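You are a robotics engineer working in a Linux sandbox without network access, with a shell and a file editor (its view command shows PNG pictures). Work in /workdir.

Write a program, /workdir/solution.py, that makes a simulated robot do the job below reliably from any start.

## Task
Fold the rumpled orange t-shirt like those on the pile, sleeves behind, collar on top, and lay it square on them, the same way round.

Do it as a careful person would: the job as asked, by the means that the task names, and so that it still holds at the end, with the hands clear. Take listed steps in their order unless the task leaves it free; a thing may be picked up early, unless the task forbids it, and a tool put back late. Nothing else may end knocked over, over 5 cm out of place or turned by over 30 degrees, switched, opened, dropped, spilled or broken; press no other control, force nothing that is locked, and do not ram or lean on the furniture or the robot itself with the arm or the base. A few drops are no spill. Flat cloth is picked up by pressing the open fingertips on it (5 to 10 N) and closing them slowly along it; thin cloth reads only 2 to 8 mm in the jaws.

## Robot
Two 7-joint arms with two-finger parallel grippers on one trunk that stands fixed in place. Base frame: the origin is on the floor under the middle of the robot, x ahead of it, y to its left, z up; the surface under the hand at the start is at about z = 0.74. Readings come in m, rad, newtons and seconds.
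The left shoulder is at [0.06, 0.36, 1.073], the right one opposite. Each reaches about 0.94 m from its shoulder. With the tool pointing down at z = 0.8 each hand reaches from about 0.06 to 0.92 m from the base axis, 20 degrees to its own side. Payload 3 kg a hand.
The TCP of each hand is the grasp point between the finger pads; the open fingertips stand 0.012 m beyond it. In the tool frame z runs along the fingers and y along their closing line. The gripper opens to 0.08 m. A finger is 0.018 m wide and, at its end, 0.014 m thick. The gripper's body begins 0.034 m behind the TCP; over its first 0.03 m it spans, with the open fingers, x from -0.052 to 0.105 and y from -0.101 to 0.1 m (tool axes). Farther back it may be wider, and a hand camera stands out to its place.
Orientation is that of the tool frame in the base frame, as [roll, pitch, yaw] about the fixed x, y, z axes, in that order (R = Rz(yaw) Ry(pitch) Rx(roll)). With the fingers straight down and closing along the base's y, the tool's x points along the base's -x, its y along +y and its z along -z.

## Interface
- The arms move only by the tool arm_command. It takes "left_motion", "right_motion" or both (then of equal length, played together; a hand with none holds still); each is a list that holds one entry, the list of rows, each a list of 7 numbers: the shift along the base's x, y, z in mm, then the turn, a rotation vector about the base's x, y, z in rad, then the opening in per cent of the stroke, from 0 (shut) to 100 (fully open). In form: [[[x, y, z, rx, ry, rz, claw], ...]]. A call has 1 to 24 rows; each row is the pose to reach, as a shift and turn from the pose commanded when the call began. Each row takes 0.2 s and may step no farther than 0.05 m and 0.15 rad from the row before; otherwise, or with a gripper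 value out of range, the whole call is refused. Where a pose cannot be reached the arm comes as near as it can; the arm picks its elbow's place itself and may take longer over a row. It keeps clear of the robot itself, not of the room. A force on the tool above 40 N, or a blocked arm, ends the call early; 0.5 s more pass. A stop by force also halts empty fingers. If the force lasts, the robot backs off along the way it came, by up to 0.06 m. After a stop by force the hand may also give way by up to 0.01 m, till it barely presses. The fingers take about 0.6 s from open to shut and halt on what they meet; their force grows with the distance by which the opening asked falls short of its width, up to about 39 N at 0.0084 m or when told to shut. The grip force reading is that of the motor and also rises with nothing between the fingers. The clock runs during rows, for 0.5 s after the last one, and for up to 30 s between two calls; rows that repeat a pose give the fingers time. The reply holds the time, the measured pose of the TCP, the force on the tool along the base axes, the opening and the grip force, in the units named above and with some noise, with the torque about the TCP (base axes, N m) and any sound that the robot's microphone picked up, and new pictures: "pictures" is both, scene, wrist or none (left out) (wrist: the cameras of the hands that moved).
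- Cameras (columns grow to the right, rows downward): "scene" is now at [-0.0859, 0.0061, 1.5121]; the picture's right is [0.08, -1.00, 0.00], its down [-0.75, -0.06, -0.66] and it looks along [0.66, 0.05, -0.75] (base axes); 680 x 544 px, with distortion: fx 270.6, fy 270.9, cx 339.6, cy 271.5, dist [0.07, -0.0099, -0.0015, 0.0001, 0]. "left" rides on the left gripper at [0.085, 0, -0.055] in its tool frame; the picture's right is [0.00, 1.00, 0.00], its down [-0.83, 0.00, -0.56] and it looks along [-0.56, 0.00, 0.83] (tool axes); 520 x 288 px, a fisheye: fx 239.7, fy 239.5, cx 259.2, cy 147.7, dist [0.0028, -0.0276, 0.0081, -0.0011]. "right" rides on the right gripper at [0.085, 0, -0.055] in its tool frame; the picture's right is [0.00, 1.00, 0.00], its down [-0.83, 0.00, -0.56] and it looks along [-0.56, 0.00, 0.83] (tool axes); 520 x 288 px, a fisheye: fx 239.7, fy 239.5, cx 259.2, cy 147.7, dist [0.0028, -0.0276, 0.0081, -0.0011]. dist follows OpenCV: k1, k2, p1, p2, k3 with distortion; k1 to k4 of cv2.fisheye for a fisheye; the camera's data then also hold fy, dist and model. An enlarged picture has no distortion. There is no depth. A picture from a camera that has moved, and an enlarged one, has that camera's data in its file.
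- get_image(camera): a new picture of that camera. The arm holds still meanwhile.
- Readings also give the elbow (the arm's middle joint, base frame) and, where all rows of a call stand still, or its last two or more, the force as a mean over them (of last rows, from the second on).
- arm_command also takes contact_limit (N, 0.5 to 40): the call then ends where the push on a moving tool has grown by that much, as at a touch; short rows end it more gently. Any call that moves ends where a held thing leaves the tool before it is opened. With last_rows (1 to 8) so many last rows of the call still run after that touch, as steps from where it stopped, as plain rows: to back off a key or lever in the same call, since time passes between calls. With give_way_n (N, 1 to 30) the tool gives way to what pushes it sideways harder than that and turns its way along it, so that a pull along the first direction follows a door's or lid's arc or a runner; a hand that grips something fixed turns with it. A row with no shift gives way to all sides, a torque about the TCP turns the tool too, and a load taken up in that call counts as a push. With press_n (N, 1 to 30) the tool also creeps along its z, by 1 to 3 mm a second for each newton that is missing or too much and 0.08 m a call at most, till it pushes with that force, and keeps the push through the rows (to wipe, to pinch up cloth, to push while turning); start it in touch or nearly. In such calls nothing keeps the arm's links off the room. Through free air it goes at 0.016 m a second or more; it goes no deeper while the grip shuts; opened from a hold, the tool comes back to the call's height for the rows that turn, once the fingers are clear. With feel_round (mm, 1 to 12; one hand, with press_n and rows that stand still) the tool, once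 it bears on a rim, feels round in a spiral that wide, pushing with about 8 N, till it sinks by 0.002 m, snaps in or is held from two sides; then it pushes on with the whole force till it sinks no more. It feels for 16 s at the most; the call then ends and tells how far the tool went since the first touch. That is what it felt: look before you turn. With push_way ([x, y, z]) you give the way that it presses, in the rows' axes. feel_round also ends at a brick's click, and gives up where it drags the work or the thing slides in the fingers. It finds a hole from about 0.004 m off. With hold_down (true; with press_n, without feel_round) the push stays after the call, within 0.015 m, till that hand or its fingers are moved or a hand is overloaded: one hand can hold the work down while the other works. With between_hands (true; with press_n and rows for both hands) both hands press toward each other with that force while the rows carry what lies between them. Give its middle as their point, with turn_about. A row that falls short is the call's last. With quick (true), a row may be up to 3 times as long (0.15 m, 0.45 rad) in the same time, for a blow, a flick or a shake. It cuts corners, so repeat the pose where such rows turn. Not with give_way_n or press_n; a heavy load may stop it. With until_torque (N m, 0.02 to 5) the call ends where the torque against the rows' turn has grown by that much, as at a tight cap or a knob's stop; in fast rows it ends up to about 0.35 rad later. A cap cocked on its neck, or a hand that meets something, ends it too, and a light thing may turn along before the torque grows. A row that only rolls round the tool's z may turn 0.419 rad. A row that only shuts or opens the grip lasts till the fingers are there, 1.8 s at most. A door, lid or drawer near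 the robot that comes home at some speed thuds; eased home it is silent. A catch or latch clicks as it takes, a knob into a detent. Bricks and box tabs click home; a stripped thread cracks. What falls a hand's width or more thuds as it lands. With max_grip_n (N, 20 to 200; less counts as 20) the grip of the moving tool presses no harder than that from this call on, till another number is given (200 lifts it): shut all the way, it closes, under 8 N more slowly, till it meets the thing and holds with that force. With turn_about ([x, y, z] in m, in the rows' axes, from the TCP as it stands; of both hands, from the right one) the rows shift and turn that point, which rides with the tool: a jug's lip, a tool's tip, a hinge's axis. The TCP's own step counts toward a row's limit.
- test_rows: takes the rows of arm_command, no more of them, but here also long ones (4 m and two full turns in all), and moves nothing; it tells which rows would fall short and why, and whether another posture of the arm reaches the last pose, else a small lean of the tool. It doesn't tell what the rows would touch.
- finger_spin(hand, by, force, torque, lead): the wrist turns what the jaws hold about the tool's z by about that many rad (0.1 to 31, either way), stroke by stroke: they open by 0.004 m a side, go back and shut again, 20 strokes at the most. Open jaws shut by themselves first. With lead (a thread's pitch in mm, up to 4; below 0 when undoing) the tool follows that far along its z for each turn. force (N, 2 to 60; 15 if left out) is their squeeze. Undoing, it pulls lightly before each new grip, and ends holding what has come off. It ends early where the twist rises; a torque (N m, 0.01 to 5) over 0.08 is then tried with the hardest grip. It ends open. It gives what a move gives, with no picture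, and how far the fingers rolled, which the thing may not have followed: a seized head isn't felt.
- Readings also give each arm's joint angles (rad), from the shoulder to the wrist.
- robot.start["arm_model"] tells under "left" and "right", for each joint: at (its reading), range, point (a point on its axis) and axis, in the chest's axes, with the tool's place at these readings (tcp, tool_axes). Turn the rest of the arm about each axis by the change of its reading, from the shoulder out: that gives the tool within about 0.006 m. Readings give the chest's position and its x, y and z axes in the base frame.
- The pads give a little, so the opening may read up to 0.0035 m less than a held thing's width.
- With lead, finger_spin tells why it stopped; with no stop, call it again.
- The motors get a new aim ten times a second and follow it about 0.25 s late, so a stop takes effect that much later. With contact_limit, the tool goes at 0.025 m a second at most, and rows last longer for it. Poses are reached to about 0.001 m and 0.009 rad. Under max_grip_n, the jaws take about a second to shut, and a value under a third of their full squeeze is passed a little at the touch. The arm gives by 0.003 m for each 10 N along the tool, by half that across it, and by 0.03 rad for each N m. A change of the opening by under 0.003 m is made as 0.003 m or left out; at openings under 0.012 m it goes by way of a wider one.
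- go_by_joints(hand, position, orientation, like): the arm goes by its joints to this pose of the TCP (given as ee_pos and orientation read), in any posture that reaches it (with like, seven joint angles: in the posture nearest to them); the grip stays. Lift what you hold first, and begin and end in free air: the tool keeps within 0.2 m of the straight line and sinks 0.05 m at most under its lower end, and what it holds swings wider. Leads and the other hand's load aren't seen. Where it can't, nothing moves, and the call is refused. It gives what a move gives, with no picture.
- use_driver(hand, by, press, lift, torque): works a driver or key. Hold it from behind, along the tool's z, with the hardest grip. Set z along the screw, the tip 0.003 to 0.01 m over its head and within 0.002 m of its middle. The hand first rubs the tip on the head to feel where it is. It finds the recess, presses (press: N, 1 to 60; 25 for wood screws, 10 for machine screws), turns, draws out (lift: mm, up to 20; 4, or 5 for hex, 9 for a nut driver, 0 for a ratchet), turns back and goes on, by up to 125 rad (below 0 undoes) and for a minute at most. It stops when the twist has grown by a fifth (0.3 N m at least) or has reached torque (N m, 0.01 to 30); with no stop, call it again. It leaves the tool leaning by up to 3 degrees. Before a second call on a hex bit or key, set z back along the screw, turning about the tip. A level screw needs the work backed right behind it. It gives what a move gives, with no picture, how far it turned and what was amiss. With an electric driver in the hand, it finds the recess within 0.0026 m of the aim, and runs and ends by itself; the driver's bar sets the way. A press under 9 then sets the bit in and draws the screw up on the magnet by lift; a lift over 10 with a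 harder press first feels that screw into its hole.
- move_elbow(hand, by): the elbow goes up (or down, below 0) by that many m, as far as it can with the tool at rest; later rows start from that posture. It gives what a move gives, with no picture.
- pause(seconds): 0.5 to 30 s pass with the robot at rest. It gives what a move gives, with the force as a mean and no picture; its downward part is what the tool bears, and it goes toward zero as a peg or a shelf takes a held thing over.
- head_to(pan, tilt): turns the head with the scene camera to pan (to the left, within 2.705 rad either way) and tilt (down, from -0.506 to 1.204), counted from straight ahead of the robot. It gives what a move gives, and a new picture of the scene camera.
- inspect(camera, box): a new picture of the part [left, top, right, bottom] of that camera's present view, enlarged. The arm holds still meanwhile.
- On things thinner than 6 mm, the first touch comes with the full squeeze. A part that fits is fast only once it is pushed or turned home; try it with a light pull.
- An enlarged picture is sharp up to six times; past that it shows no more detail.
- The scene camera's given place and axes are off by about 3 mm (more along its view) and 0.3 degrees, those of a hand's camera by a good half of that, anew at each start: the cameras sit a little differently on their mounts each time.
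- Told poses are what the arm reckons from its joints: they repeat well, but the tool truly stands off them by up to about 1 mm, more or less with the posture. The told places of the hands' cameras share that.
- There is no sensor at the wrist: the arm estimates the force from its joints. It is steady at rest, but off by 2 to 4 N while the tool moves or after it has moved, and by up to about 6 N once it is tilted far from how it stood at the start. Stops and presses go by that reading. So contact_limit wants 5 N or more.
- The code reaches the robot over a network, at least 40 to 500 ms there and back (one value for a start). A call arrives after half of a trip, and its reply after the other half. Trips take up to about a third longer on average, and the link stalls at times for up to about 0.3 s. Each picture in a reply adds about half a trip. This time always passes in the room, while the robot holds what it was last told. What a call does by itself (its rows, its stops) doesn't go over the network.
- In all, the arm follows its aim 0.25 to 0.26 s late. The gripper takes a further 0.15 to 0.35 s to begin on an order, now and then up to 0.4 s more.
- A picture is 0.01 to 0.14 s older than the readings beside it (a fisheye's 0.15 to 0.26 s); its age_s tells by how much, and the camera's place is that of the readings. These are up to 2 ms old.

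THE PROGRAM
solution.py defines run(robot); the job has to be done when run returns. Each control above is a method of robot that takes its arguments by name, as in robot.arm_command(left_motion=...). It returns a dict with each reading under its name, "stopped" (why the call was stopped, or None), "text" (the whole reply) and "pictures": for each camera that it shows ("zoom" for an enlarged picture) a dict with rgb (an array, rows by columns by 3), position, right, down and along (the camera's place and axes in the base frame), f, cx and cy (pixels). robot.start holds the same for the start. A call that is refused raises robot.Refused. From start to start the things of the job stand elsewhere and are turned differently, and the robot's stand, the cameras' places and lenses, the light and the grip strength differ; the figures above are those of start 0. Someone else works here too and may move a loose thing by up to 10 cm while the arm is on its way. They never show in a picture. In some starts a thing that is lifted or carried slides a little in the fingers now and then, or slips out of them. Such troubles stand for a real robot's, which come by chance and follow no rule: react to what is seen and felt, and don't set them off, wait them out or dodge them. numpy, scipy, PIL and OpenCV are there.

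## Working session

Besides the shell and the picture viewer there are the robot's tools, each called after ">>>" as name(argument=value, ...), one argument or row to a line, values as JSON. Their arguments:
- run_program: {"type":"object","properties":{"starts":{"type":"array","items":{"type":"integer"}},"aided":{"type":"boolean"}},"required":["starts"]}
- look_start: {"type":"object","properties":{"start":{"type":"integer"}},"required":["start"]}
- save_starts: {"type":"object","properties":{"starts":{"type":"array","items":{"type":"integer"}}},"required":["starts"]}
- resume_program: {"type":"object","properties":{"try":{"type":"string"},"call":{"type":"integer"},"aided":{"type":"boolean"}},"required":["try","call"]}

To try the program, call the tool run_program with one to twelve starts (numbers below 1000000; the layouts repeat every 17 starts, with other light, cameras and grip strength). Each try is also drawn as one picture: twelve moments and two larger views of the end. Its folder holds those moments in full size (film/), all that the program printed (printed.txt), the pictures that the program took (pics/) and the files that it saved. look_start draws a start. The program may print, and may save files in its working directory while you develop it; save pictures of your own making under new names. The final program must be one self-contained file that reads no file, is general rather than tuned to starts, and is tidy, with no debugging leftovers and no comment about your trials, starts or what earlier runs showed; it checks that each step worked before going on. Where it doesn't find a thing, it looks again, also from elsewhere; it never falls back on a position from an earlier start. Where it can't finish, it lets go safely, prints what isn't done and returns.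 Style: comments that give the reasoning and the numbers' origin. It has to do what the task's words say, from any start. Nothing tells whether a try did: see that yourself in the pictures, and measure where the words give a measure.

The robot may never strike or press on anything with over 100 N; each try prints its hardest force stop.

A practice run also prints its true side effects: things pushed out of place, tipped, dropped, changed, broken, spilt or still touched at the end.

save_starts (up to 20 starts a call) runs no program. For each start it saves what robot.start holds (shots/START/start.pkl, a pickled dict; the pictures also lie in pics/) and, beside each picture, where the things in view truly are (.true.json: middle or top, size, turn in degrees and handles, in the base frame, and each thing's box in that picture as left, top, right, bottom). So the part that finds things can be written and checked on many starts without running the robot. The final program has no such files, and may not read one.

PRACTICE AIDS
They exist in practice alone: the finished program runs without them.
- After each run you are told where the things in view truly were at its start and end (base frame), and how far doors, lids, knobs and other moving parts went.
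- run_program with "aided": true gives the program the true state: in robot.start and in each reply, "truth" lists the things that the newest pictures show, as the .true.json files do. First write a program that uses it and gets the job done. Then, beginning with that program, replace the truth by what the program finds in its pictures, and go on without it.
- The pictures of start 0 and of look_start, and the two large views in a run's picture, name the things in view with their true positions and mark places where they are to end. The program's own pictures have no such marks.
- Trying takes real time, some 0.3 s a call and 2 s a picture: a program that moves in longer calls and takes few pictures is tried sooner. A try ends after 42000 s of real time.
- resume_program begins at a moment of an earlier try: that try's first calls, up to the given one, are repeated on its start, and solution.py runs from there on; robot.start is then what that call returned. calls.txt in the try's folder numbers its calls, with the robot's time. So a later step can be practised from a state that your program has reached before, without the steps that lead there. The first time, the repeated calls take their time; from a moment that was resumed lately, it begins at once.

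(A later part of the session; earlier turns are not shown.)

View /workdir/pics/a.png

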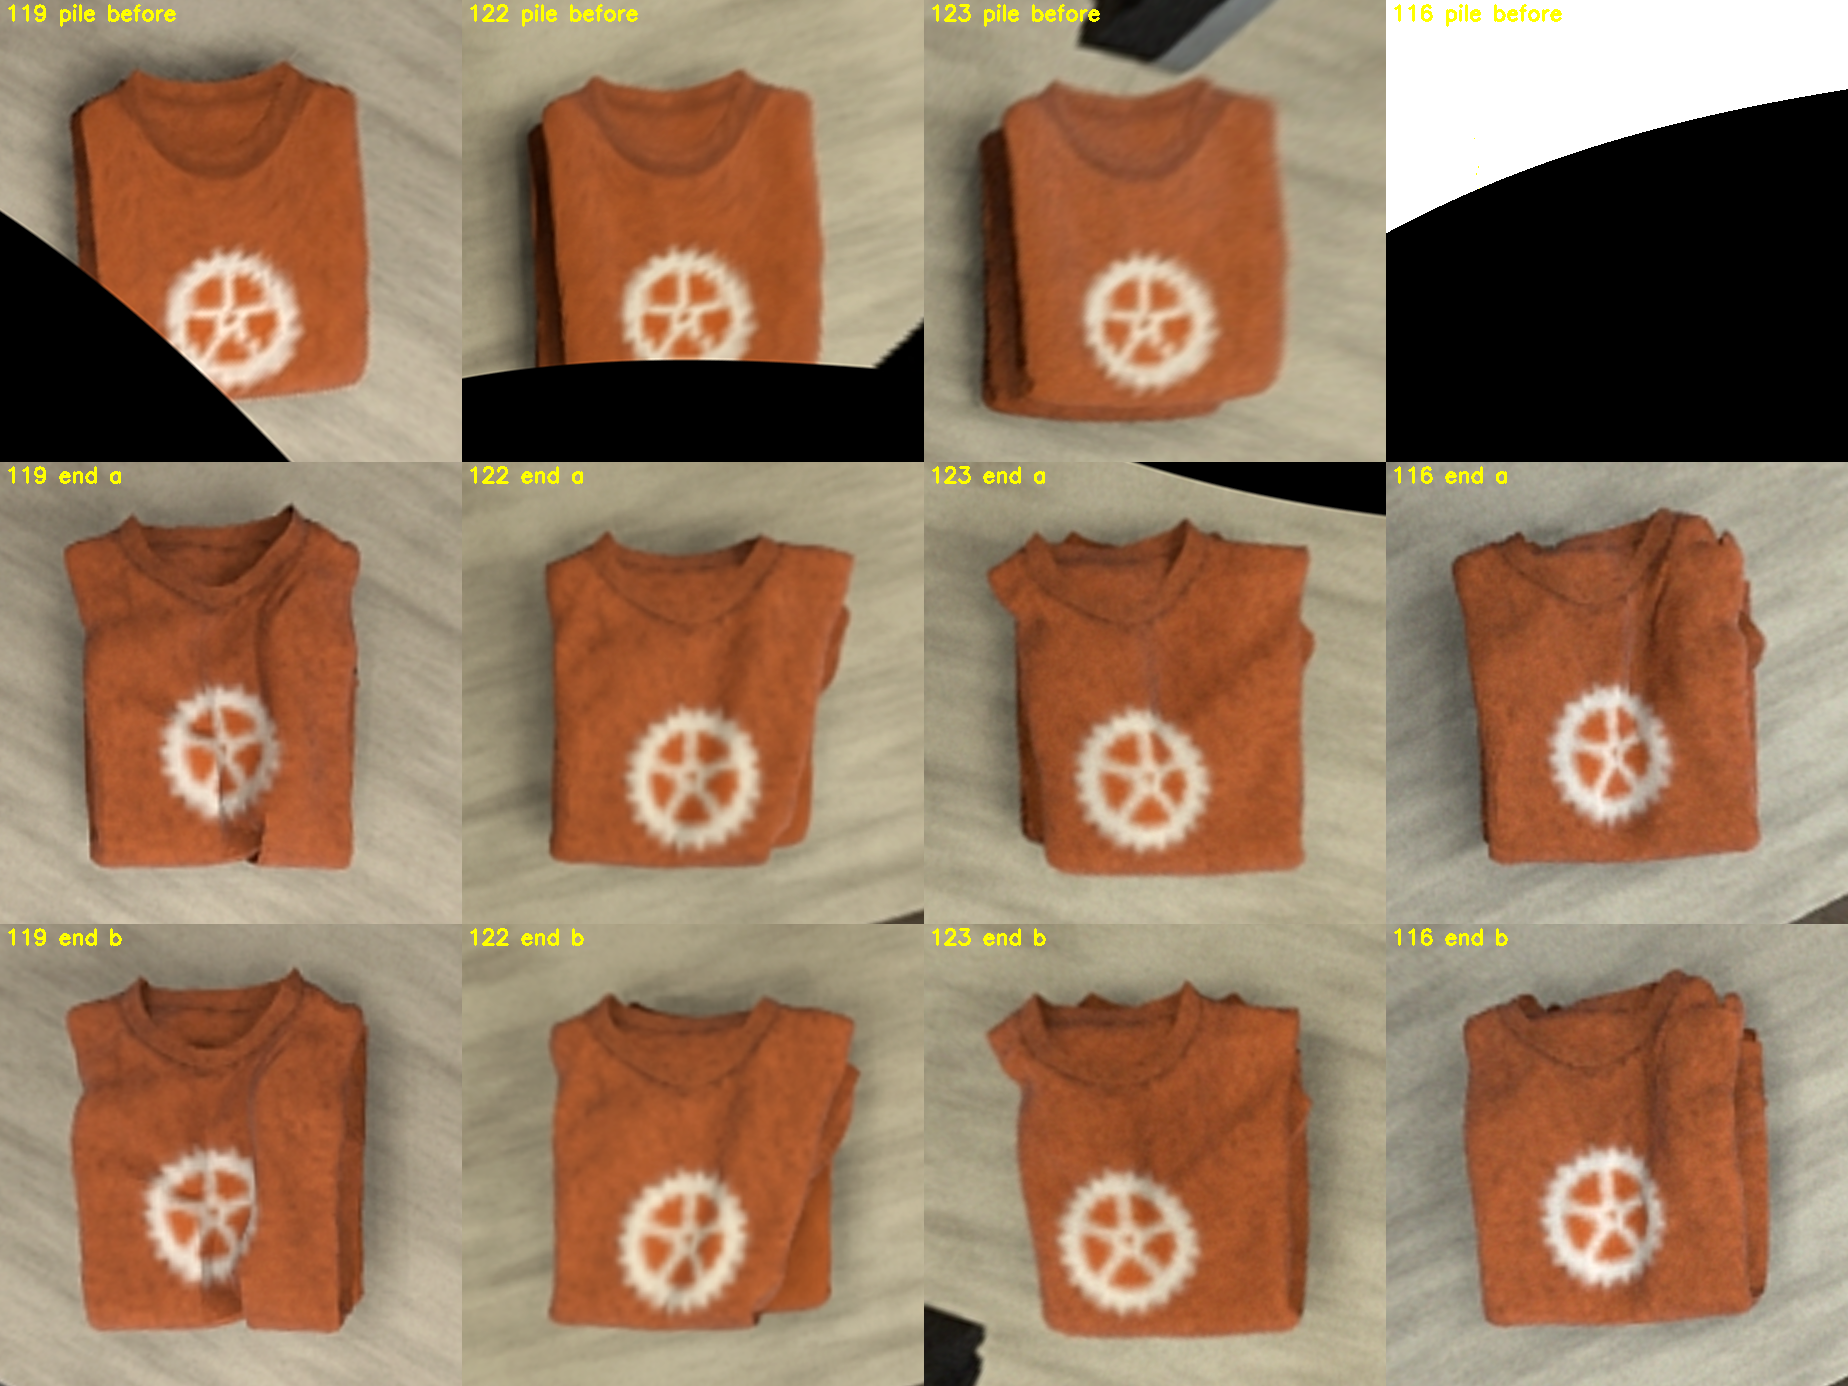

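```bash
cd /workdir; cat dev/log.py; cat dev/b_eyes.py
```

```text
import time, pickle, sys
_OUT=open('full.txt','w')
def DEV(*a): print(*a,file=_OUT,flush=True)
_T0=time.time(); _N=[0]; _TRUTH=[None]
_PILE=[None]
def _truth(rep):
    p=[(t["centre"][:2],t["yaw"],t["tilt"]) for t in sorted(rep.get("truth",[]) or [],key=lambda t:-t["centre"][2]) if 'yaw' in t and 'folded' in t['name']]
    if p: _PILE[0]=p
    for t in rep.get('truth',[]) or []:
        if 'own_corners' in t: _TRUTH[0]=t; return t
def LOG(arms, rows, options, done):
    r=arms.reading; t=_truth(r)
    s=f"[{time.time()-_T0:.0f}s t={r['t']}] {len(rows)} rows {options or ''} {'' if done else 'NOT DONE'}"
    for h in rows[0]:
        s+=f" | {h[0]} {r[h+'_ee_pos']} err={dist(r[h+'_ee_pos'],rows[-1][h].pos)*1000:.0f} yaw={rows[-1][h].yaw:.2f} lean={np.linalg.norm(rows[-1][h].lean):.2f} F={r[h+'_wrist_force']} gap={r[h+'_finger_gap']} g={r[h+'_grip_force']} q={[round(v,1) for v in r[h+'_joint angles']]}"
    DEV(s)
    if not done or r['stopped']: DEV('   !!', r['stopped'], '|', ' / '.join(l for l in r['text'].split('\n') if not l.startswith(('left_','right_','chest','head','t:','left joints','right joints')))[:400])
    if t: DEV('      T', t['own_corners'], t['neck'], t['lies_open'], t['top_z'])
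def KEEP(name, **what):
    _N[0]+=1
    what['truth']=_TRUTH[0]; what['pile']=_PILE[0]
    pickle.dump(what, open(f'k{_N[0]:02d}_{name}.pkl','wb'))
    DEV('   keep', _N[0], name, _PILE[0])
PILES={0:(.529,-.428,32),1:(.411,-.374,33),2:(.582,-.482,-30),3:(.452,-.391,-14),4:(.706,-.412,16),5:(.585,-.509,-23),6:(.465,-.196,-9),7:(.615,-.278,-33),8:(.568,-.41,-5),9:(.461,-.435,-9),10:(.588,-.36,-23),11:(.639,-.433,6),12:(.525,-.298,-3),13:(.496,-.285,12),14:(.458,-.356,-25),15:(.497,-.406,-19),16:(.411,-.428,-31)}
NEAR={0:.285,1:.19,2:.28,3:.235,4:.44,5:.24,6:.24,7:.285,8:.24,9:.29,10:.29,11:.39,12:.29,13:.24,14:.24,15:.24,16:.19}
def layout(robot):
    _truth(robot.start)
    return min(PILES,key=lambda k:dist(PILES[k][:2],_PILE[0][0][0])) if _PILE[0] else -1
# ---------------------------------------------------------------- pictures

def project(cam, points):
    """The pixels of points in the base frame, by OpenCV's two lens models."""
    rel = np.asarray(points, float) - cam["position"]
    depth = np.maximum(rel @ cam["along"], 1e-3)
    x, y = rel @ cam["right"] / depth, rel @ cam["down"] / depth
    k = cam.get("dist")
    if k is not None and cam.get("model") == "fisheye":
        r = np.hypot(x, y) + 1e-9
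        t = np.arctan(r)
        grow = t * (1 + k[0] * t**2 + k[1] * t**4 + k[2] * t**6 + k[3] * t**8) / r
        x, y = x * grow, y * grow
    elif k is not None:
        r2 = np.minimum(x * x + y * y, 4.0)
        grow = 1 + k[0] * r2 + k[1] * r2**2 + k[4] * r2**3
        x, y = (x * grow + 2 * k[2] * x * y + k[3] * (r2 + 2 * x * x),
                y * grow + k[2] * (r2 + 2 * y * y) + 2 * k[3] * x * y)
    return np.stack([cam["f"] * x + cam["cx"], cam.get("fy", cam["f"]) * y + cam["cy"]], -1)


class Plan:
    """A picture redrawn as a map of the level plane at z: rows run along x, columns along y."""

    def __init__(self, cam, z, low, high, cell=0.0015):
        self.cam, self.z, self.low, self.cell = cam, z, np.array(low, float), cell
        xs, ys = (np.arange(a, b, cell) for a, b in zip(low, high))
        self.xy = np.stack(np.meshgrid(xs, ys, indexing="ij"), -1)
        uv = project(cam, np.dstack([self.xy, np.full(self.xy.shape[:2], z)])).astype(np.float32)
        self.seen = ((uv > 1) & (uv < np.array(cam["rgb"].shape[1::-1]) - 2)).all(-1)
        self.rgb = cv2.remap(cam["rgb"], uv[..., 0], uv[..., 1], cv2.INTER_LINEAR)
        # A ratio hardly depends on the light: about 0.35 on the cloth, under 0.08 on table and print.
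        soft = cv2.GaussianBlur(self.rgb.astype(np.float32), (0, 0), 0.8)
        self.orange = (soft[..., 0] - soft[..., 1]) / (soft[..., 0] + soft[..., 1] + 12) > 0.17

    def read(self, grid, xy):
        ij = (np.atleast_2d(xy) - self.low) / self.cell
        return ndimage.map_coordinates(np.asarray(grid, np.float32), np.moveaxis(ij, -1, 0), order=1, mode="nearest")

    def inside(self, corners):
        """The cells within the convex hull of these points."""
        hull = cv2.convexHull(np.round((corners - self.low) / self.cell).astype(np.int32)[:, ::-1].copy())
        return cv2.fillConvexPoly(np.zeros(self.orange.shape, np.uint8), hull, 1) > 0

    def shading(self):
        """How much lighter or darker the cloth is than its surroundings, as a share; NaN off the cloth."""
        cloth = ndimage.binary_erosion(self.orange, iterations=3)
        light = np.log(self.rgb[..., 0] + 10.0) * cloth
        # Creases are about 1 cm wide: wider than the grain, narrower than the changes of the light.
        fine, coarse = (ndimage.gaussian_filter(light, width / self.cell)
                        / (ndimage.gaussian_filter(cloth * 1.0, width / self.cell) + 1e-6) for width in (0.002, 0.009))
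        return np.where(cloth, fine - coarse, np.nan)

    def shapes(self, within=True):
        """The orange patches of over 40 square cm, largest first."""
        return self.outlines(self.orange & within)

    def outlines(self, mask):
        mask = ndimage.binary_opening(ndimage.binary_fill_holes(mask))
        labels, count = ndimage.label(mask)
        sizes = np.bincount(labels.ravel())[1:] * self.cell**2
        return [Shape(self, labels == k + 1) for k in np.argsort(-sizes) if sizes[k] > 0.004]


def sampled(line, step=0.008):
    """Evenly spaced points along a line."""
    line = np.asarray(line, float)
    run = np.r_[0, np.cumsum(np.linalg.norm(np.diff(line, axis=0), axis=1))]
    spots = np.linspace(0, run[-1], int(run[-1] / step) + 1)
    return np.stack([np.interp(spots, run, line[:, k]) for k in (0, 1)], -1)


def mirrored(half):
    """Points on one side of the shirt, with their twins on the other."""
    return np.vstack([np.array(half)[::-1] * [-1, 1], half])


# The shirt's cut, measured on it lying flat: u across from its middle, v from the hem to the collar.
NECK_BASE = np.array([0.061, 0.423])
SLEEVE_TIP = np.array([0.257, 0.325])
HEM_CORNER = np.array([0.158, 0.0])
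LENGTH = 0.435
SLEEVE_V = 0.305     # the middle of a sleeve's outer edge
PRINT_RADIUS = 0.044
CUT = mirrored([HEM_CORNER, (0.161, 0.25), (0.2, 0.249), SLEEVE_TIP, (0.144, 0.392), (0.049, LENGTH)])


class Piece(NamedTuple):
    """A piece of the cut's outline, with places that must be covered or bare where it is what it seems."""
    line: np.ndarray
    covered: np.ndarray
    bare: np.ndarray


COLLAR = Piece(sampled(mirrored([(0, 0.42), (0.018, 0.421), (0.034, 0.425), (0.049, 0.433), NECK_BASE, (0.08, 0.414)]), 0.003),
               mirrored([(0.03, 0.39), (0.07, 0.38), (0.05, 0.35)]), mirrored([(0.02, 0.46)]))
HEM = Piece(sampled(mirrored([HEM_CORNER, (0.16, 0.12)])), mirrored([(0.05, 0.04), (0.12, 0.06), (0.05, 0.14)]),
            sampled(mirrored([(0.178, -0.02), (0.18, 0.12)]), 0.004))
SLEEVE = Piece(sampled([(0.17, 0.252), (0.2, 0.249), SLEEVE_TIP, (0.144, 0.392), (0.08, 0.414)], 0.006),
               np.array([(0.2, 0.3), (0.22, 0.32), (0.15, 0.35), (0.12, 0.3), (0.08, 0.37)]),
               sampled([(0.18, 0.238), (0.2, 0.232)], 0.002))


class Spot(NamedTuple):
    """A point on the cloth's edge, and the way from there into the cloth."""
    xy: np.ndarray
    inward: np.ndarray
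    pointed: bool = True


class Shape:
    """An outline on a plan, with each place's signed distance from it (below zero inside)."""

    def __init__(self, plan, mask):
        self.plan, self.mask = plan, mask
        self.points = plan.xy[mask]
        self.centre = self.points.mean(0)
        self.area = mask.sum() * plan.cell**2
        rims, _ = cv2.findContours(mask.astype(np.uint8), cv2.RETR_EXTERNAL, cv2.CHAIN_APPROX_NONE)
        rim = plan.low + max(rims, key=len)[:, 0, ::-1] * plan.cell
        self.rim = sampled(ndimage.gaussian_filter1d(np.vstack([rim, rim[:1]]), 1.5, axis=0, mode="wrap"), 0.003)[:-1]
        outside, inside = ndimage.distance_transform_edt(~mask), ndimage.distance_transform_edt(mask)
        self.field = ndimage.gaussian_filter(np.where(mask, 0.5 - inside, outside - 0.5), 0.8) * plan.cell

    def beyond(self, xy):
        return self.plan.read(self.field, xy)

    def spot(self, xy):
        """The outline's nearest point, facing the cloth within 5 cm of it."""
        edge = self.rim[np.argmin(np.linalg.norm(self.rim - xy, axis=1))]
        return Spot(edge, unit(self.points[np.linalg.norm(self.points - edge, axis=1) < 0.05].mean(0) - edge))

    def tip(self, toward):
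        return self.spot(self.rim[np.argmax(self.rim @ toward)])

    def edge(self, frame, side, v):
        """The outline's outermost point at v; side is the sign of u."""
        uv = frame.own(self.rim)
        level = abs(uv[:, 1] - v) < max(0.005, abs(uv[:, 1] - v).min() + 0.001)
        return Spot(frame.place([side * (side * uv[level, 0]).max(), v]), -side * normal(way(frame.angle)), False)

    def print_centre(self):
        """The middle of the pale print, or None. It may run over a fold, so the hull bounds it."""
        plan = self.plan
        depth = ndimage.distance_transform_edt(plan.inside(self.rim)) * plan.cell
        labels, _ = ndimage.label(~plan.orange & (depth > 0.004), np.ones((3, 3)))
        for label in np.argsort(-np.bincount(labels.ravel())[1:])[:4] + 1:
            patch = ndimage.binary_fill_holes(labels == label)
            border = ndimage.binary_dilation(patch) & ~patch
            # Cloth borders the print nearly all round; bare table in a bay of the outline has an open side.
            if patch.sum() * plan.cell**2 > PRINT_RADIUS**2 and plan.orange[border].mean() > 0.75:
                return plan.xy[patch].mean(0)
        return None

    def box(self):
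        """The smallest rectangle round it, as a frame at its middle with v the long way, and its size."""
        centre, size, degrees = cv2.minAreaRect(self.rim.astype(np.float32))
        angle = math.radians(degrees) + (math.pi / 2 if size[1] > size[0] else 0)
        return Frame(np.array(centre), angle), np.sort(size)

    def fill(self):
        """The share of that rectangle which its hull covers."""
        return self.plan.inside(self.rim).sum() * self.plan.cell**2 / np.prod(self.box()[1])

    def misfit(self, piece, places):
        """How far a piece's points are off this outline, with its middle at places (x, y, angle)."""
        c, s = np.cos(places[..., 2:3]), np.sin(places[..., 2:3])

        def beyond(uv):
            u, v = (uv - piece.line.mean(0)).T
            return self.beyond(np.stack([places[..., 0:1] + v * c - u * s, places[..., 1:2] + v * s + u * c], -1))
        return np.concatenate([beyond(piece.line), over(beyond(piece.covered)), over(-beyond(piece.bare))], -1)

    def refine(self, piece, place):
        """The piece's best fit near a place, as its mean misfit and the shirt's frame."""
        # The unknowns start from 1, since the solver's steps are a share of their size.
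        fit = optimize.least_squares(lambda p: self.misfit(piece, (place + p - 1)[None])[0], np.ones(3), loss="soft_l1",
                                     f_scale=0.003, x_scale=[0.01, 0.01, 0.05], diff_step=5e-4, max_nfev=25)
        best = place + fit.x - 1
        middle = Frame(best[:2], float(wrap(best[2])))
        return float(np.abs(fit.fun).sum() / len(piece.line)), middle._replace(origin=middle.place(-piece.line.mean(0)))

    def match(self, piece, keep=5):
        """The piece's best fit anywhere: one of its points is tried all along the rim at every turn."""
        anchor = piece.line[np.argmin(abs(piece.line[:, 0]))] - piece.line.mean(0)
        turns = np.arange(0, 2 * math.pi, 0.1)
        spots = self.rim[::2, None] - anchor[0] * normal(way(turns)).T - anchor[1] * way(turns).T
        places = np.dstack([spots, np.broadcast_to(turns, spots.shape[:2])]).reshape(-1, 3)
        cost = np.minimum(np.abs(self.misfit(piece, places)), 0.02).mean(-1)
        fits = []
        for _ in range(keep):
            first = places[np.argmin(cost)]
            cost[(np.linalg.norm(places[:, :2] - first[:2], axis=1) < 0.03) & (abs(wrap(places[:, 2] - first[2])) < 0.4)] = 1
            fits.append(self.refine(piece, first))
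        return min(fits, key=lambda fit: fit[0])

    def hem_corners(self):
        """Both corners of the hem, where it lies free with the sides running up from it; else None."""
        misfit, frame = self.match(HEM)
        DEV("   hem", round(misfit * 1000, 1))  #DEV
        # From about 5 mm on, the straight edge of a fold fits as well as the hem does.
        if misfit > 0.0049:
            return None
        corners = [self.tip(unit(frame.place([side, -1]) - frame.origin)) for side in (1, -1)]
        near = [frame.place(HEM_CORNER * [side, 1]) for side in (1, -1)]
        return [c if dist(c.xy, xy) < 0.03 else self.spot(xy) for c, xy in zip(corners, near)]

    def sleeve(self):
        """The tip of a sleeve that lies free, and the tip across the shirt from it; else None."""
        found = [(*self.match(Piece(*(points * [side, 1] for points in SLEEVE)), 3), side) for side in (1, -1)]
        misfit, frame, side = min(found, key=lambda f: f[0])
        DEV("   sleeve", round(misfit * 1000, 1))  #DEV
        # From about 3 mm on, a hem's corner fits as well as a sleeve does.
        if misfit > 0.0027:
            return None
        return [self.spot(frame.place(SLEEVE_TIP * [side, 1])), self.tip(-side * normal(way(frame.angle)))]

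    def flat_frame(self):
        """The shirt's frame, where the hem and the collar lie as far apart and as square as they are cut."""
        misfit, hem = self.match(HEM)
        notch, collar = self.refine(COLLAR, np.r_[hem.place(COLLAR.line.mean(0)), hem.angle])
        neck = collar.place([0, LENGTH])
        u, v = hem.own(neck)
        DEV("   flat", round(misfit * 1000, 1), round(notch * 1000, 1), np.round([u, v, wrap(collar.angle - hem.angle)], 3))  #DEV
        # A corner that lies folded under makes the hem's misfit about 4 mm; a pleat makes the shirt 1 cm shorter or more.
        whole = misfit < 0.0032 and notch < 0.005 and -0.008 < v - LENGTH < 0.025
        square = abs(u) < 0.03 and abs(wrap(collar.angle - hem.angle)) < 0.12
        return Frame(hem.origin, heading(neck - hem.origin)) if whole and square else None


class Table(NamedTuple):
    near: float
    far: float
    right: float
    left: float

    def room(self, xy):
        """How far points lie within the edges."""
        x, y = np.moveaxis(np.asarray(xy), -1, 0)
        return np.minimum(np.minimum(x - self.near, self.far - x), np.minimum(y - self.right, self.left - y))

    def clears(self, pose):
        """Walls may stand right at the far and left edges: the whole hand keeps 3 cm from them."""
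        body = np.vstack([pose.body(), pose.pos])
        return body[:, 0].max() < self.far - 0.03 and body[:, 1].max() < self.left - 0.03


def find_table(cam):
    """The light table top stands square to the robot; its edges are the steepest steps in brightness."""
    plan = Plan(cam, TOLD_TOP, (0.1, -1.0), (1.3, 1.0), 0.004)
    light = plan.rgb[..., 1].astype(float)
    xs, ys = plan.xy[:, 0, 0], plan.xy[0, :, 1]
    # Medians along each edge pass over the arms and the shirts.
    rise = np.median(ndimage.gaussian_filter(light, 1.2, order=(1, 0))[:, abs(ys) < 0.4], axis=1)
    near = xs[np.argmax(np.where(xs < 0.6, rise, 0))]
    far = xs[np.argmin(np.where(xs > near + 0.4, rise, 0))]
    rise = np.median(ndimage.gaussian_filter(light, 1.2, order=(0, 1))[(xs > near + 0.1) & (xs < far)], axis=0)
    return Table(near, far, ys[np.argmax(np.where(ys < -0.3, rise, 0))], ys[np.argmin(np.where(ys > 0.3, rise, 0))])


class Folded(NamedTuple):
    """A folded shirt seen from above: its frame (at its middle, v toward the collar), width and length,
    top, print, outline, and how strongly its chest is shaded."""
    frame: Frame
    size: np.ndarray
    top: float
    print_at: np.ndarray
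    rim: np.ndarray
    shading: float

    def corners(self, margin=0.0):
        return self.frame.place(mirrored([(1, 1), (1, -1)]) * (self.size / 2 + margin))

    def beyond(self, xy):
        """How far points lie outside its rectangle."""
        return (abs(self.frame.own(xy)) - self.size / 2).max(-1)

    def moved(self, frame):
        return self._replace(frame=frame, print_at=frame.place(self.frame.own(self.print_at)))


class Eyes:
    """The cameras. The scene camera's told place is corrected against a hand's camera."""

    def __init__(self, robot):
        self.robot = robot
        self.offset = np.zeros(3)
        self.scene = None
        self.turn(0.0)

    def turn(self, pan):
        """Looking 50 degrees down, the head has the whole table in view."""
        self.scene = self.robot.head_to(pan=pan, tilt=0.87)["pictures"]["scene"]

    def corrected(self, cam):
        return {**cam, "position": np.asarray(cam["position"]) + self.offset}

    def take(self, camera):
        reply = self.robot.get_image(camera=camera)
        _truth(reply)  #DEV
        cam = reply["pictures"][camera]
        return self.corrected(cam) if camera == "scene" else cam

    def enlarged(self, z, low, high):
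        """A plan of this part of the table, from an enlarged scene picture."""
        uv = project(self.corrected(self.scene), [(x, y, z) for x in (low[0], high[0]) for y in (low[1], high[1])])
        limit = np.array(self.scene["rgb"].shape[1::-1]) - 1
        box = np.r_[np.clip(uv.min(0), 0, limit), np.clip(uv.max(0), 0, limit)]
        reply = self.robot.inspect(camera="scene", box=[int(v) for v in box])
        _truth(reply)  #DEV
        return Plan(self.corrected(reply["pictures"]["zoom"]), z, low, high)
```

```bash
cd /workdir; wc dev/*_*.py; cat dev/c_hands.py
```

```text
  303  1498 11518 dev/a_head.py
  313  1952 15799 dev/b_eyes.py
  354  2523 20251 dev/c_hands.py
  535  3806 30304 dev/d_job.py
 1505  9779 77872 total
# ---------------------------------------------------------------- the workplace

def choose_site(table, pile):
    """Where the flat shirt is to lie, as a frame at its collar with v toward the hem, and that place's cost.

    A metre short of what must hold costs 10; a metre short of what is only comfortable costs 3 or less.
    """
    x, y, angle = (g.ravel() for g in np.meshgrid(table.near + np.arange(0.012, 0.3, 0.01), np.arange(-0.15, 0.4, 0.01),
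                                                  np.arange(-0.6, 0.61, 0.1)))

    def place(u, v):
        return np.stack([x + v * np.cos(angle) - u * np.sin(angle), y + v * np.sin(angle) + u * np.cos(angle)], -1)

    cost = 0.15 * abs(angle) + 0.15 * abs(y - 0.1) + 0.1 * x
    for u, v in CUT:
        room = table.room(place(u, LENGTH - v))
        cost += 0.2 * over(0.03 - room) + 10 * over(0.01 - room) + 10 * over(0.05 - pile.beyond(place(u, LENGTH - v)))
    for hand in HANDS:
        def far(u, v):
            return stretch(hand, place(SIDE[hand] * u, v))

        # The hands work at the collar, shoulders and sleeves, and out to the hem and a little beyond.
        # They reach 0.76 m upright and 0.89 m leaning.
        for u, v in ((0.07, 0.02), (0.125, 0.05), (0.26, 0.08)):
            cost += 10 * over(CRAMPED + 0.015 - far(u, v))
        # Near its sixth joint's end, an arm that holds the shoulders swings its elbow aside.
        cost += 2 * over(CRAMPED + 0.04 - far(0.08, 0.03))
        cost += 3 * over(far(0.125, 0.48) - 0.89) + over(far(0.14, 0.42) - 0.76) + 2 * over(far(-0.045, 0.11) - 0.76)
        cost += 10 * over(place(SIDE[hand] * 0.14, 0.42)[:, 0] + 0.15 - table.far)
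        # A hand at a sleeve's tip spans 0.1 m to the side.
        beside = place(SIDE[hand] * 0.35, 0.11)
        cost += 1 * over(0.02 - pile.beyond(beside)) + 10 * over(beside[:, 1] + 0.04 - table.left)
    best = np.argmin(cost)
    return Frame(np.array([x[best], y[best]]), float(angle[best])), cost[best]


class Grip(NamedTuple):
    """A hand's pose with its open fingertips on the table, and the way into the cloth along its jaws."""
    pose: Pose
    inward: np.ndarray
    cost: float


class Worker:
    """Looking at the table, and picking up and putting down cloth."""

    def __init__(self, robot):
        self.arms = Arms(robot)
        self.eyes = Eyes(robot)
        self.table = find_table(self.eyes.scene)
        self.top = TOLD_TOP
        self.pile = None
        self.home = None     # the frame where the pile belongs
        self.siding = None   # the frame where the pile waits while the shirt is spread out
        self.site = None

    def above(self, xy, height):
        """The TCP's place with the fingertips so high over the table."""
        return at(xy, self.top + TIP + height)

    def park(self, hands=HANDS, first=()):
        """After the stages `first`, raises the hands out of the scene camera's view, well away from the walls."""
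        arms = self.arms
        aside = {"left": min(PARKED_Y, self.table.left - 0.17), "right": -PARKED_Y}
        last = {**arms.pose, **(first[-1] if first else {})}
        # Hands that are close together draw apart as they rise, and keep their lean till then.
        spread = 0.04 if dist(last["left"].pos, last["right"].pos) < 0.3 else 0.0
        rise = {h: arms.aim(h, at(last[h].pos + [0, SIDE[h] * spread, 0], max(last[h].pos[2] + spread, self.top + 0.16)),
                            claw=last[h].claw, lean=last[h].lean) for h in hands}
        parked = {h: arms.aim(h, [0.55, aside[h], self.top + 0.36], -SIDE[h] * 0.5, 45) for h in hands}
        if first or any(dist(parked[h].pos, arms.pose[h].pos) > 0.02 for h in hands):
            arms.move(*first, rise, parked)
        for hand in hands:
            arms.untwist(hand)

    # ------------------------------------------------------------ looking

    def survey(self):
        """Finds the table and the pile: a patch with a print whose outline fills its rectangle."""
        self.park()
        for pan in (-0.3, 0.3, None):
            wide = self.overview()
            piles = [s for s in wide.shapes() if s.print_centre() is not None and s.fill() > 0.92]
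            if piles:
                break
            if pan is None:
                raise GiveUp("no pile of folded shirts is in view")
            self.eyes.turn(pan)
        self.table = find_table(wide.cam)
        self.feel_table(wide)
        self.pile = self.measure_folded(piles[0].box()[0], self.top + 0.04)
        self.park(["right"])
        # A hand's camera is near and well mounted, so its view of the print corrects the scene camera.
        seen = self.eyes.enlarged(self.pile.top, self.pile.print_at - 0.1, self.pile.print_at + 0.1).shapes()
        if seen and seen[0].print_centre() is not None:
            self.eyes.offset += at(self.pile.print_at - seen[0].print_centre(), 0)
        self.home = self.pile.frame
        self.plan_room()
        DEV("survey", np.round(self.table, 3), self.top, self.eyes.offset.round(4))  #DEV

    def plan_room(self):
        """Chooses the site. The pile makes way to the right only where the site would else be much worse."""
        plans = []
        for length in (0.0, 0.1, 0.14, 0.18):
            pile = self.pile.moved(self.home.slid(-length, 0))
            site, cost = choose_site(self.table, pile)
            if length:
                cost += 0.06 + 0.1 * length + 10 * over(0.03 - self.table.room(pile.corners()).min())
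                cost += 10 * over(CRAMPED - stretch("right", self.home.place([pile.size[0] / 2, 0])))
            plans.append((cost, pile.frame, site))
        DEV("plans", [(round(float(c), 3), s.origin.round(2).tolist(), round(s.angle, 1)) for c, _, s in plans])  #DEV
        _, self.siding, self.site = min(plans, key=lambda plan: plan[0])

    def feel_table(self, wide):
        """Learns the table's height at a bare spot, by a touch as gentle as that on cloth."""
        arms = self.arms
        bare = ndimage.distance_transform_edt(~wide.orange) * wide.cell > 0.14
        bare &= (self.table.room(wide.xy) > 0.16) & (stretch("left", wide.xy) > CRAMPED + 0.05)
        spots = wide.xy[bare]
        xy = spots[np.argmin(np.linalg.norm(spots - (0.55, 0.25), axis=1))]
        arms.move(*({"left": arms.aim("left", self.above(xy, height), claw=45)} for height in (0.15, 0.025)))
        for _ in range(4):
            # A hard top needs a slower approach than a press makes through free air.
            arms.try_move({"left": arms.pose["left"].shifted(-UP * 0.036), "step": 0.0015}, contact_limit=5)
            self.press(["left"], 8)
            if arms.force("left") > 5:
                self.top = arms.pose["left"].pos[2] - TIP
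                return self.park(["left"])
        raise GiveUp("the hand feels no table")

    def overview(self):
        """A coarse plan of the whole table, with no cloth left hanging from an open hand."""
        t, cam = self.table, self.eyes.take("scene")
        for hand, pose in list(self.arms.pose.items()):
            # Just under a parked hand, the camera sees past the table's far edge; hanging cloth fills half of that patch.
            under = Plan(cam, pose.pos[2] - 0.04, pose.pos[:2] - 0.04, pose.pos[:2] + 0.04, 0.004)
            if pose.claw > 0 and under.orange.mean() > 0.25:
                DEV("HOOKED", hand, under.orange.mean())  #DEV
                self.shed(hand)
                cam = self.eyes.take("scene")
        return Plan(cam, self.top + 0.003, (t.near - 0.04, t.right), (t.far - 0.015, t.left), 0.004)

    def follow_pile(self, cam):
        """Notices from its print whether someone has moved the pile."""
        pile = self.pile
        plan = Plan(cam, pile.top, pile.print_at - 0.2, pile.print_at + 0.2, 0.003)
        pale = ndimage.binary_closing(ndimage.binary_fill_holes(plan.orange) & ~plan.orange, iterations=3)
        labels, count = ndimage.label(pale)
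        patches = [plan.xy[labels == k] for k in range(1, count + 1)]
        shifts = [p.mean(0) - pile.print_at for p in patches if len(p) * plan.cell**2 > 2 * PRINT_RADIUS**2]
        shift = min(shifts, key=np.linalg.norm, default=np.zeros(2))
        # Less than 15 mm is the picture's error, and nobody moves a thing by much over 10 cm.
        if 0.015 < np.linalg.norm(shift) < 0.13:
            DEV("PILE MOVED", shift)  #DEV
            self.pile = pile.moved(pile.frame._replace(origin=pile.frame.origin + shift))
            self.home = self.home._replace(origin=self.home.origin + shift)
            self.plan_room()

    def beside_pile(self, plan):
        """The cells that the pile neither covers nor hides from this camera."""
        eye, corners = plan.cam["position"], self.pile.corners(0.012)
        cast = eye[:2] + (corners - eye[:2]) * (eye[2] - plan.z) / (eye[2] - self.pile.top)
        return ~plan.inside(np.vstack([corners, cast]))

    def look(self):
        """The shirt's outline on the table."""
        for pan in (-0.3, 0.3, None):
            wide = self.overview()
            self.follow_pile(wide.cam)
            shapes = wide.shapes(self.beside_pile(wide))
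            if shapes:
                plan = self.eyes.enlarged(wide.z, shapes[0].points.min(0) - 0.04, shapes[0].points.max(0) + 0.04)
                shapes = plan.shapes(self.beside_pile(plan) & (self.table.room(plan.xy) > -0.04))
            if shapes:
                KEEP("look", cam=plan.cam, lo=plan.low, hi=plan.xy[-1, -1], site=tuple(self.site))  #DEV
                return shapes[0]
            if pan is not None:
                self.eyes.turn(pan)
        raise GiveUp("the shirt isn't on the table")

    def viewpoints(self, hand, places, z):
        """Poses with the hand's camera 0.38 m over each place, or as nearly as it reaches; none if it doesn't."""
        now = self.arms.pose[hand].yaw
        options = [(math.inf, [])]
        for yaw in now + np.arange(-3.6, 3.7, 0.2):
            for slant in (0.0, 0.2, 0.4):
                # The part of the view that the fingers leave free looks 0.42 rad off the tool's axis.
                pose = Pose(np.zeros(3), yaw, -way(yaw) * (0.42 - slant), 100)
                back = at(way(yaw) * 0.38 * math.tan(slant), 0) + pose.rotation().apply([0.085, 0, -0.055])
                poses = [pose.shifted(at(xy, z + 0.38) - back) for xy in places]
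                if all(reaches(hand, p.pos, p.lean) and wrist_room(hand, p.pos, yaw) > 0.3 and self.table.clears(p)
                       and stretch(hand, p.pos) > CRAMPED and clear_of_parked(hand, p.pos) for p in poses):
                    # The view is wide along the jaws' line, so the places should lie along that.
                    options.append((abs(yaw - now) + 10 * slant + 15 * abs(way(yaw) @ (places[0] - places[-1])), poses))
        return min(options, key=lambda o: o[0])[1]

    def look_down(self, hand, places, z):
        """Pictures of a hand's camera from over each place."""
        poses = self.viewpoints(hand, places, z)
        if not poses:
            raise Mishap("a hand's camera can't be brought over the cloth")
        if dist(self.arms.pose[hand].pos, poses[-1].pos) < dist(self.arms.pose[hand].pos, poses[0].pos):
            poses.reverse()
        cams = []
        for pose in poses:
            # The repeated pose lets the arm settle, since the picture is older than the reading.
            self.arms.move({hand: pose}, {hand: pose})
            cams.append(self.eyes.take(hand))
        return cams

    def measure_folded(self, near, top):
        """Measures a folded shirt near a frame from over each of its sides, where height doesn't shift that side."""
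        xy = near.origin
        cams = self.look_down("right", near.place([(0.095, 0), (-0.095, 0)]), top)
        KEEP("folded", cam=cams[0], cams=cams, lo=xy - 0.2, hi=xy + 0.2)  #DEV

        def nearest(shapes):
            shape = min(shapes, key=lambda s: dist(s.centre, xy), default=None)
            if shape is None or shape.print_centre() is None:
                raise Mishap("no print shows on top of the folded shirt")
            return shape

        # The print's parallax gives the height.
        eyes = np.array([cam["position"] for cam in cams])
        rays = [nearest(Plan(cam, top, xy - 0.2, xy + 0.2).shapes()).print_centre() - cam["position"][:2] for cam in cams]
        base = (eyes[1] - eyes[0])[:2]
        top = eyes[:, 2].mean() - base @ (rays[0] - rays[1]) / dist(*rays)**2 * (eyes[:, 2].mean() - top)
        plans = [Plan(cam, top, xy - 0.2, xy + 0.2) for cam in cams]
        first_half = (plans[0].xy - xy) @ base < 0
        shape = nearest(plans[0].outlines(np.where(first_half, plans[0].orange, plans[1].orange)))
        frame, _ = shape.box()
        # The print lies toward the fold, so the collar is at the other end.
        print_at = shape.print_centre()
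        turns = wrap(frame.angle + np.arange(4) * math.pi / 2)
        frame = frame._replace(angle=float(min(turns, key=lambda a: way(a) @ (print_at - frame.origin))))
        # The chest is what lies 2 cm or more within the sides.
        chest = (abs(frame.own(plans[0].xy)) < 0.073).all(-1)
        shading = float(np.nanstd([plan.shading()[chest] for plan in plans]))
        size = np.ptp(frame.own(shape.rim), axis=0)
        DEV("folded", frame.origin.round(3), round(math.degrees(frame.angle), 1), size.round(3), "top", round(top, 3), "print", frame.own(print_at).round(3), "fill", round(shape.fill(), 3), "shading", round(shading, 3), _PILE[0])  #DEV
        return Folded(frame, size, float(top), print_at, shape.rim, shading)

    # ------------------------------------------------------------ handling cloth

    def grips(self, hand, spot, turn=0.0, askew=1.6, rise=0.0):
        """The ways for a hand to pinch at a spot, best first.

        The jaws close toward the cloth, one fingertip on it and one just off its edge; at most
        `askew` rad off that line where reach or walls demand it. The wrist keeps room for `turn`.
        """
        found = []
        for off in np.arange(-1.5, 1.6, 0.3):
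            # Across a pointed tip, the fingers must stand farther in to find cloth under them.
            xy = spot.xy + spot.inward * (0.016 + (0.014 if spot.pointed else -0.004) * abs(math.sin(off)))
            if abs(off) > askew + 0.01 or stretch(hand, xy) < CRAMPED - 0.02 or self.table.room(xy) < 0.005:
                continue
            closing = heading(spot.inward) + off
            for yaw in closing + (np.arange(-3, 4) + 0.5) * math.pi:
                if min(wrist_room(hand, xy, yaw), wrist_room(hand, xy, yaw + turn)) < 0.55:
                    continue
                # Only a lean about the closing line keeps both fingertips down; the camera's side has less room.
                ahead = way(yaw) @ outward(hand, xy) > 0
                lean = lean_to_reach(hand, self.above(xy, rise), way(yaw) * (1 if ahead else -1), 0.33 if ahead else 0.6)
                if lean is None:
                    continue
                size = np.linalg.norm(lean)
                pose = Pose(self.above(xy, rise + tilt_rise(size)), yaw, lean, 45)
                if self.table.clears(pose) and self.clears_pile(pose):
                    cost = abs(off) + 2 * size + 0.1 * abs(yaw + turn + SIDE[hand] * 0.7)
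                    found.append(Grip(pose, way(closing) * math.cos(off), cost))
        return sorted(found, key=lambda g: g.cost)

    def clears_pile(self, pose):
        """The underside of the gripper's body is hardly higher over the table than the pile is."""
        under = pose.body()[::2]
        rim = np.vstack([np.linspace(a, b, 8) for a in under for b in under])
        return not ((self.pile.beyond(rim[:, :2]) < 0.005) & (rim[:, 2] < self.pile.top)).any()

    def grip_pair(self, spots, **options):
        """The best grips of both hands at two spots, the left hand at the left one; None if there are none."""
        spots = sorted(spots, key=lambda s: -s.xy[1])
        lefts, rights = (self.grips(hand, spot, **options) for hand, spot in zip(HANDS, spots))
        pairs = sorted(((a, b) for a in lefts for b in rights), key=lambda p: p[0].cost + p[1].cost)
        return next((dict(zip(HANDS, pair)) for pair in pairs if apart(pair[0].pose, pair[1].pose)), None)

    def press(self, hands, force, rows=4):
        self.arms.move({**{h: self.arms.pose[h] for h in hands}, "rows": rows}, press_n=force, push_way=[0, 0, -1])

    def pinch(self, grips, thick=0.003, least=0.0017):
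        """Takes hold of cloth that lies about so thick. A hand with less than `least` in its jaws tries once more, farther in."""
        if not grips:
            raise Mishap("the cloth is out of the hands' reach")
        arms = self.arms
        high = {h: g.pose.shifted(UP * 0.13) for h, g in grips.items()}
        self.close_on(grips, thick, {h: arms.aim(h, p.pos, p.yaw, p.claw, p.lean) for h, p in high.items()})
        for hand, grip in grips.items():
            # A double layer reads about 2 mm; less is a bite that soon slips out.
            if arms.gap(hand) < least:
                DEV("   REPINCH", hand)  #DEV
                again = grip._replace(pose=grip.pose.shifted(at(grip.inward * 0.008, 0)))
                self.close_on({hand: again}, thick, {hand: again.pose.shifted(UP * (thick + 0.025)), "rows": 4})
        self.check_held(grips)

    def close_on(self, grips, thick, approach):
        """Presses the open fingertips on the cloth with 8 N and closes them along it."""
        arms = self.arms

        def raised(height):
            return {h: g.pose.shifted(UP * height) for h, g in grips.items()}

        arms.move(approach, raised(thick + 0.025), {**raised(thick + 0.004), "rows": 2})
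        self.press(grips, 8)
        if min(arms.force(h) for h in grips) < 5:
            self.press(grips, 8)
        felt = {h: arms.pose[h].pos[2] - g.pose.pos[2] for h, g in grips.items()}
        DEV("   thickness", {h: round(1000 * float(v), 1) for h, v in felt.items()}, {h: round(float(g.cost), 2) for h, g in grips.items()})  #DEV
        # Jaws that shut while they bear on the bare table jam, so there the push is taken off first.
        ready = {h: arms.pose[h].shifted(UP * (0.003 if felt[h] < 0.0007 else 0)) for h in grips}
        # Going inward while closing, the outer finger does most of the travel and the cloth stays put.
        shut = {h: ready[h].shifted(at(g.inward * 0.009, 0))._replace(claw=0) for h, g in grips.items()}
        arms.move(*([ready] if min(felt.values()) < 0.0007 else []), {**shut, "rows": 4}, {**shut, "rows": 4})
        # The fingers may begin late.
        if any(arms.reading[h + "_grip_force"] < 5 for h in grips):
            arms.move({h: arms.pose[h] for h in grips})

    def carry(self, *stages):
        """Moves with cloth in the jaws, and checks that it is still there."""
        self.arms.move(*stages)
        self.check_held([h for h in HANDS if h in stages[-1]])

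    def check_held(self, hands):
        if not all(self.arms.holds(h) for h in hands):
            raise Mishap("the cloth isn't in the jaws")

    def let_go(self, hands, sweep=(0.0, 0.0)):
        """Opens just wide enough to free the cloth, waits for the fingers, and parks."""
        opened = {h: self.arms.pose[h].shifted(UP * 0.0025)._replace(claw=35) for h in hands}
        swept = {h: p.shifted(at(sweep, 0.02)) for h, p in opened.items()}
        # After a sweep the cloth may lie on the fingers, so they go straight up before they draw apart.
        lifted = {h: p.shifted(UP * (0.04 if any(sweep) else 0)) for h, p in swept.items()}
        self.park(hands, [opened, {**opened, "rows": 4}, {**swept, "rows": 3}, lifted])

    def shed(self, hand):
        """Frees a finger whose inward bend has caught the shirt's neck.

        The open hand leans over the bare middle of the table, and rolls each finger uppermost in turn.
        """
        pos = self.above((max(0.55, self.table.near + 0.25), 0.05), 0.3)
        out = outward(hand, pos)
        poses = [self.arms.aim(hand, pos, heading(out) + roll, 100, out * 0.7) for roll in (math.pi / 2, -math.pi / 2)]
        self.arms.move(*({hand: pose, "rows": 4} for pose in poses for _ in range(2)))
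        self.park([hand])
```

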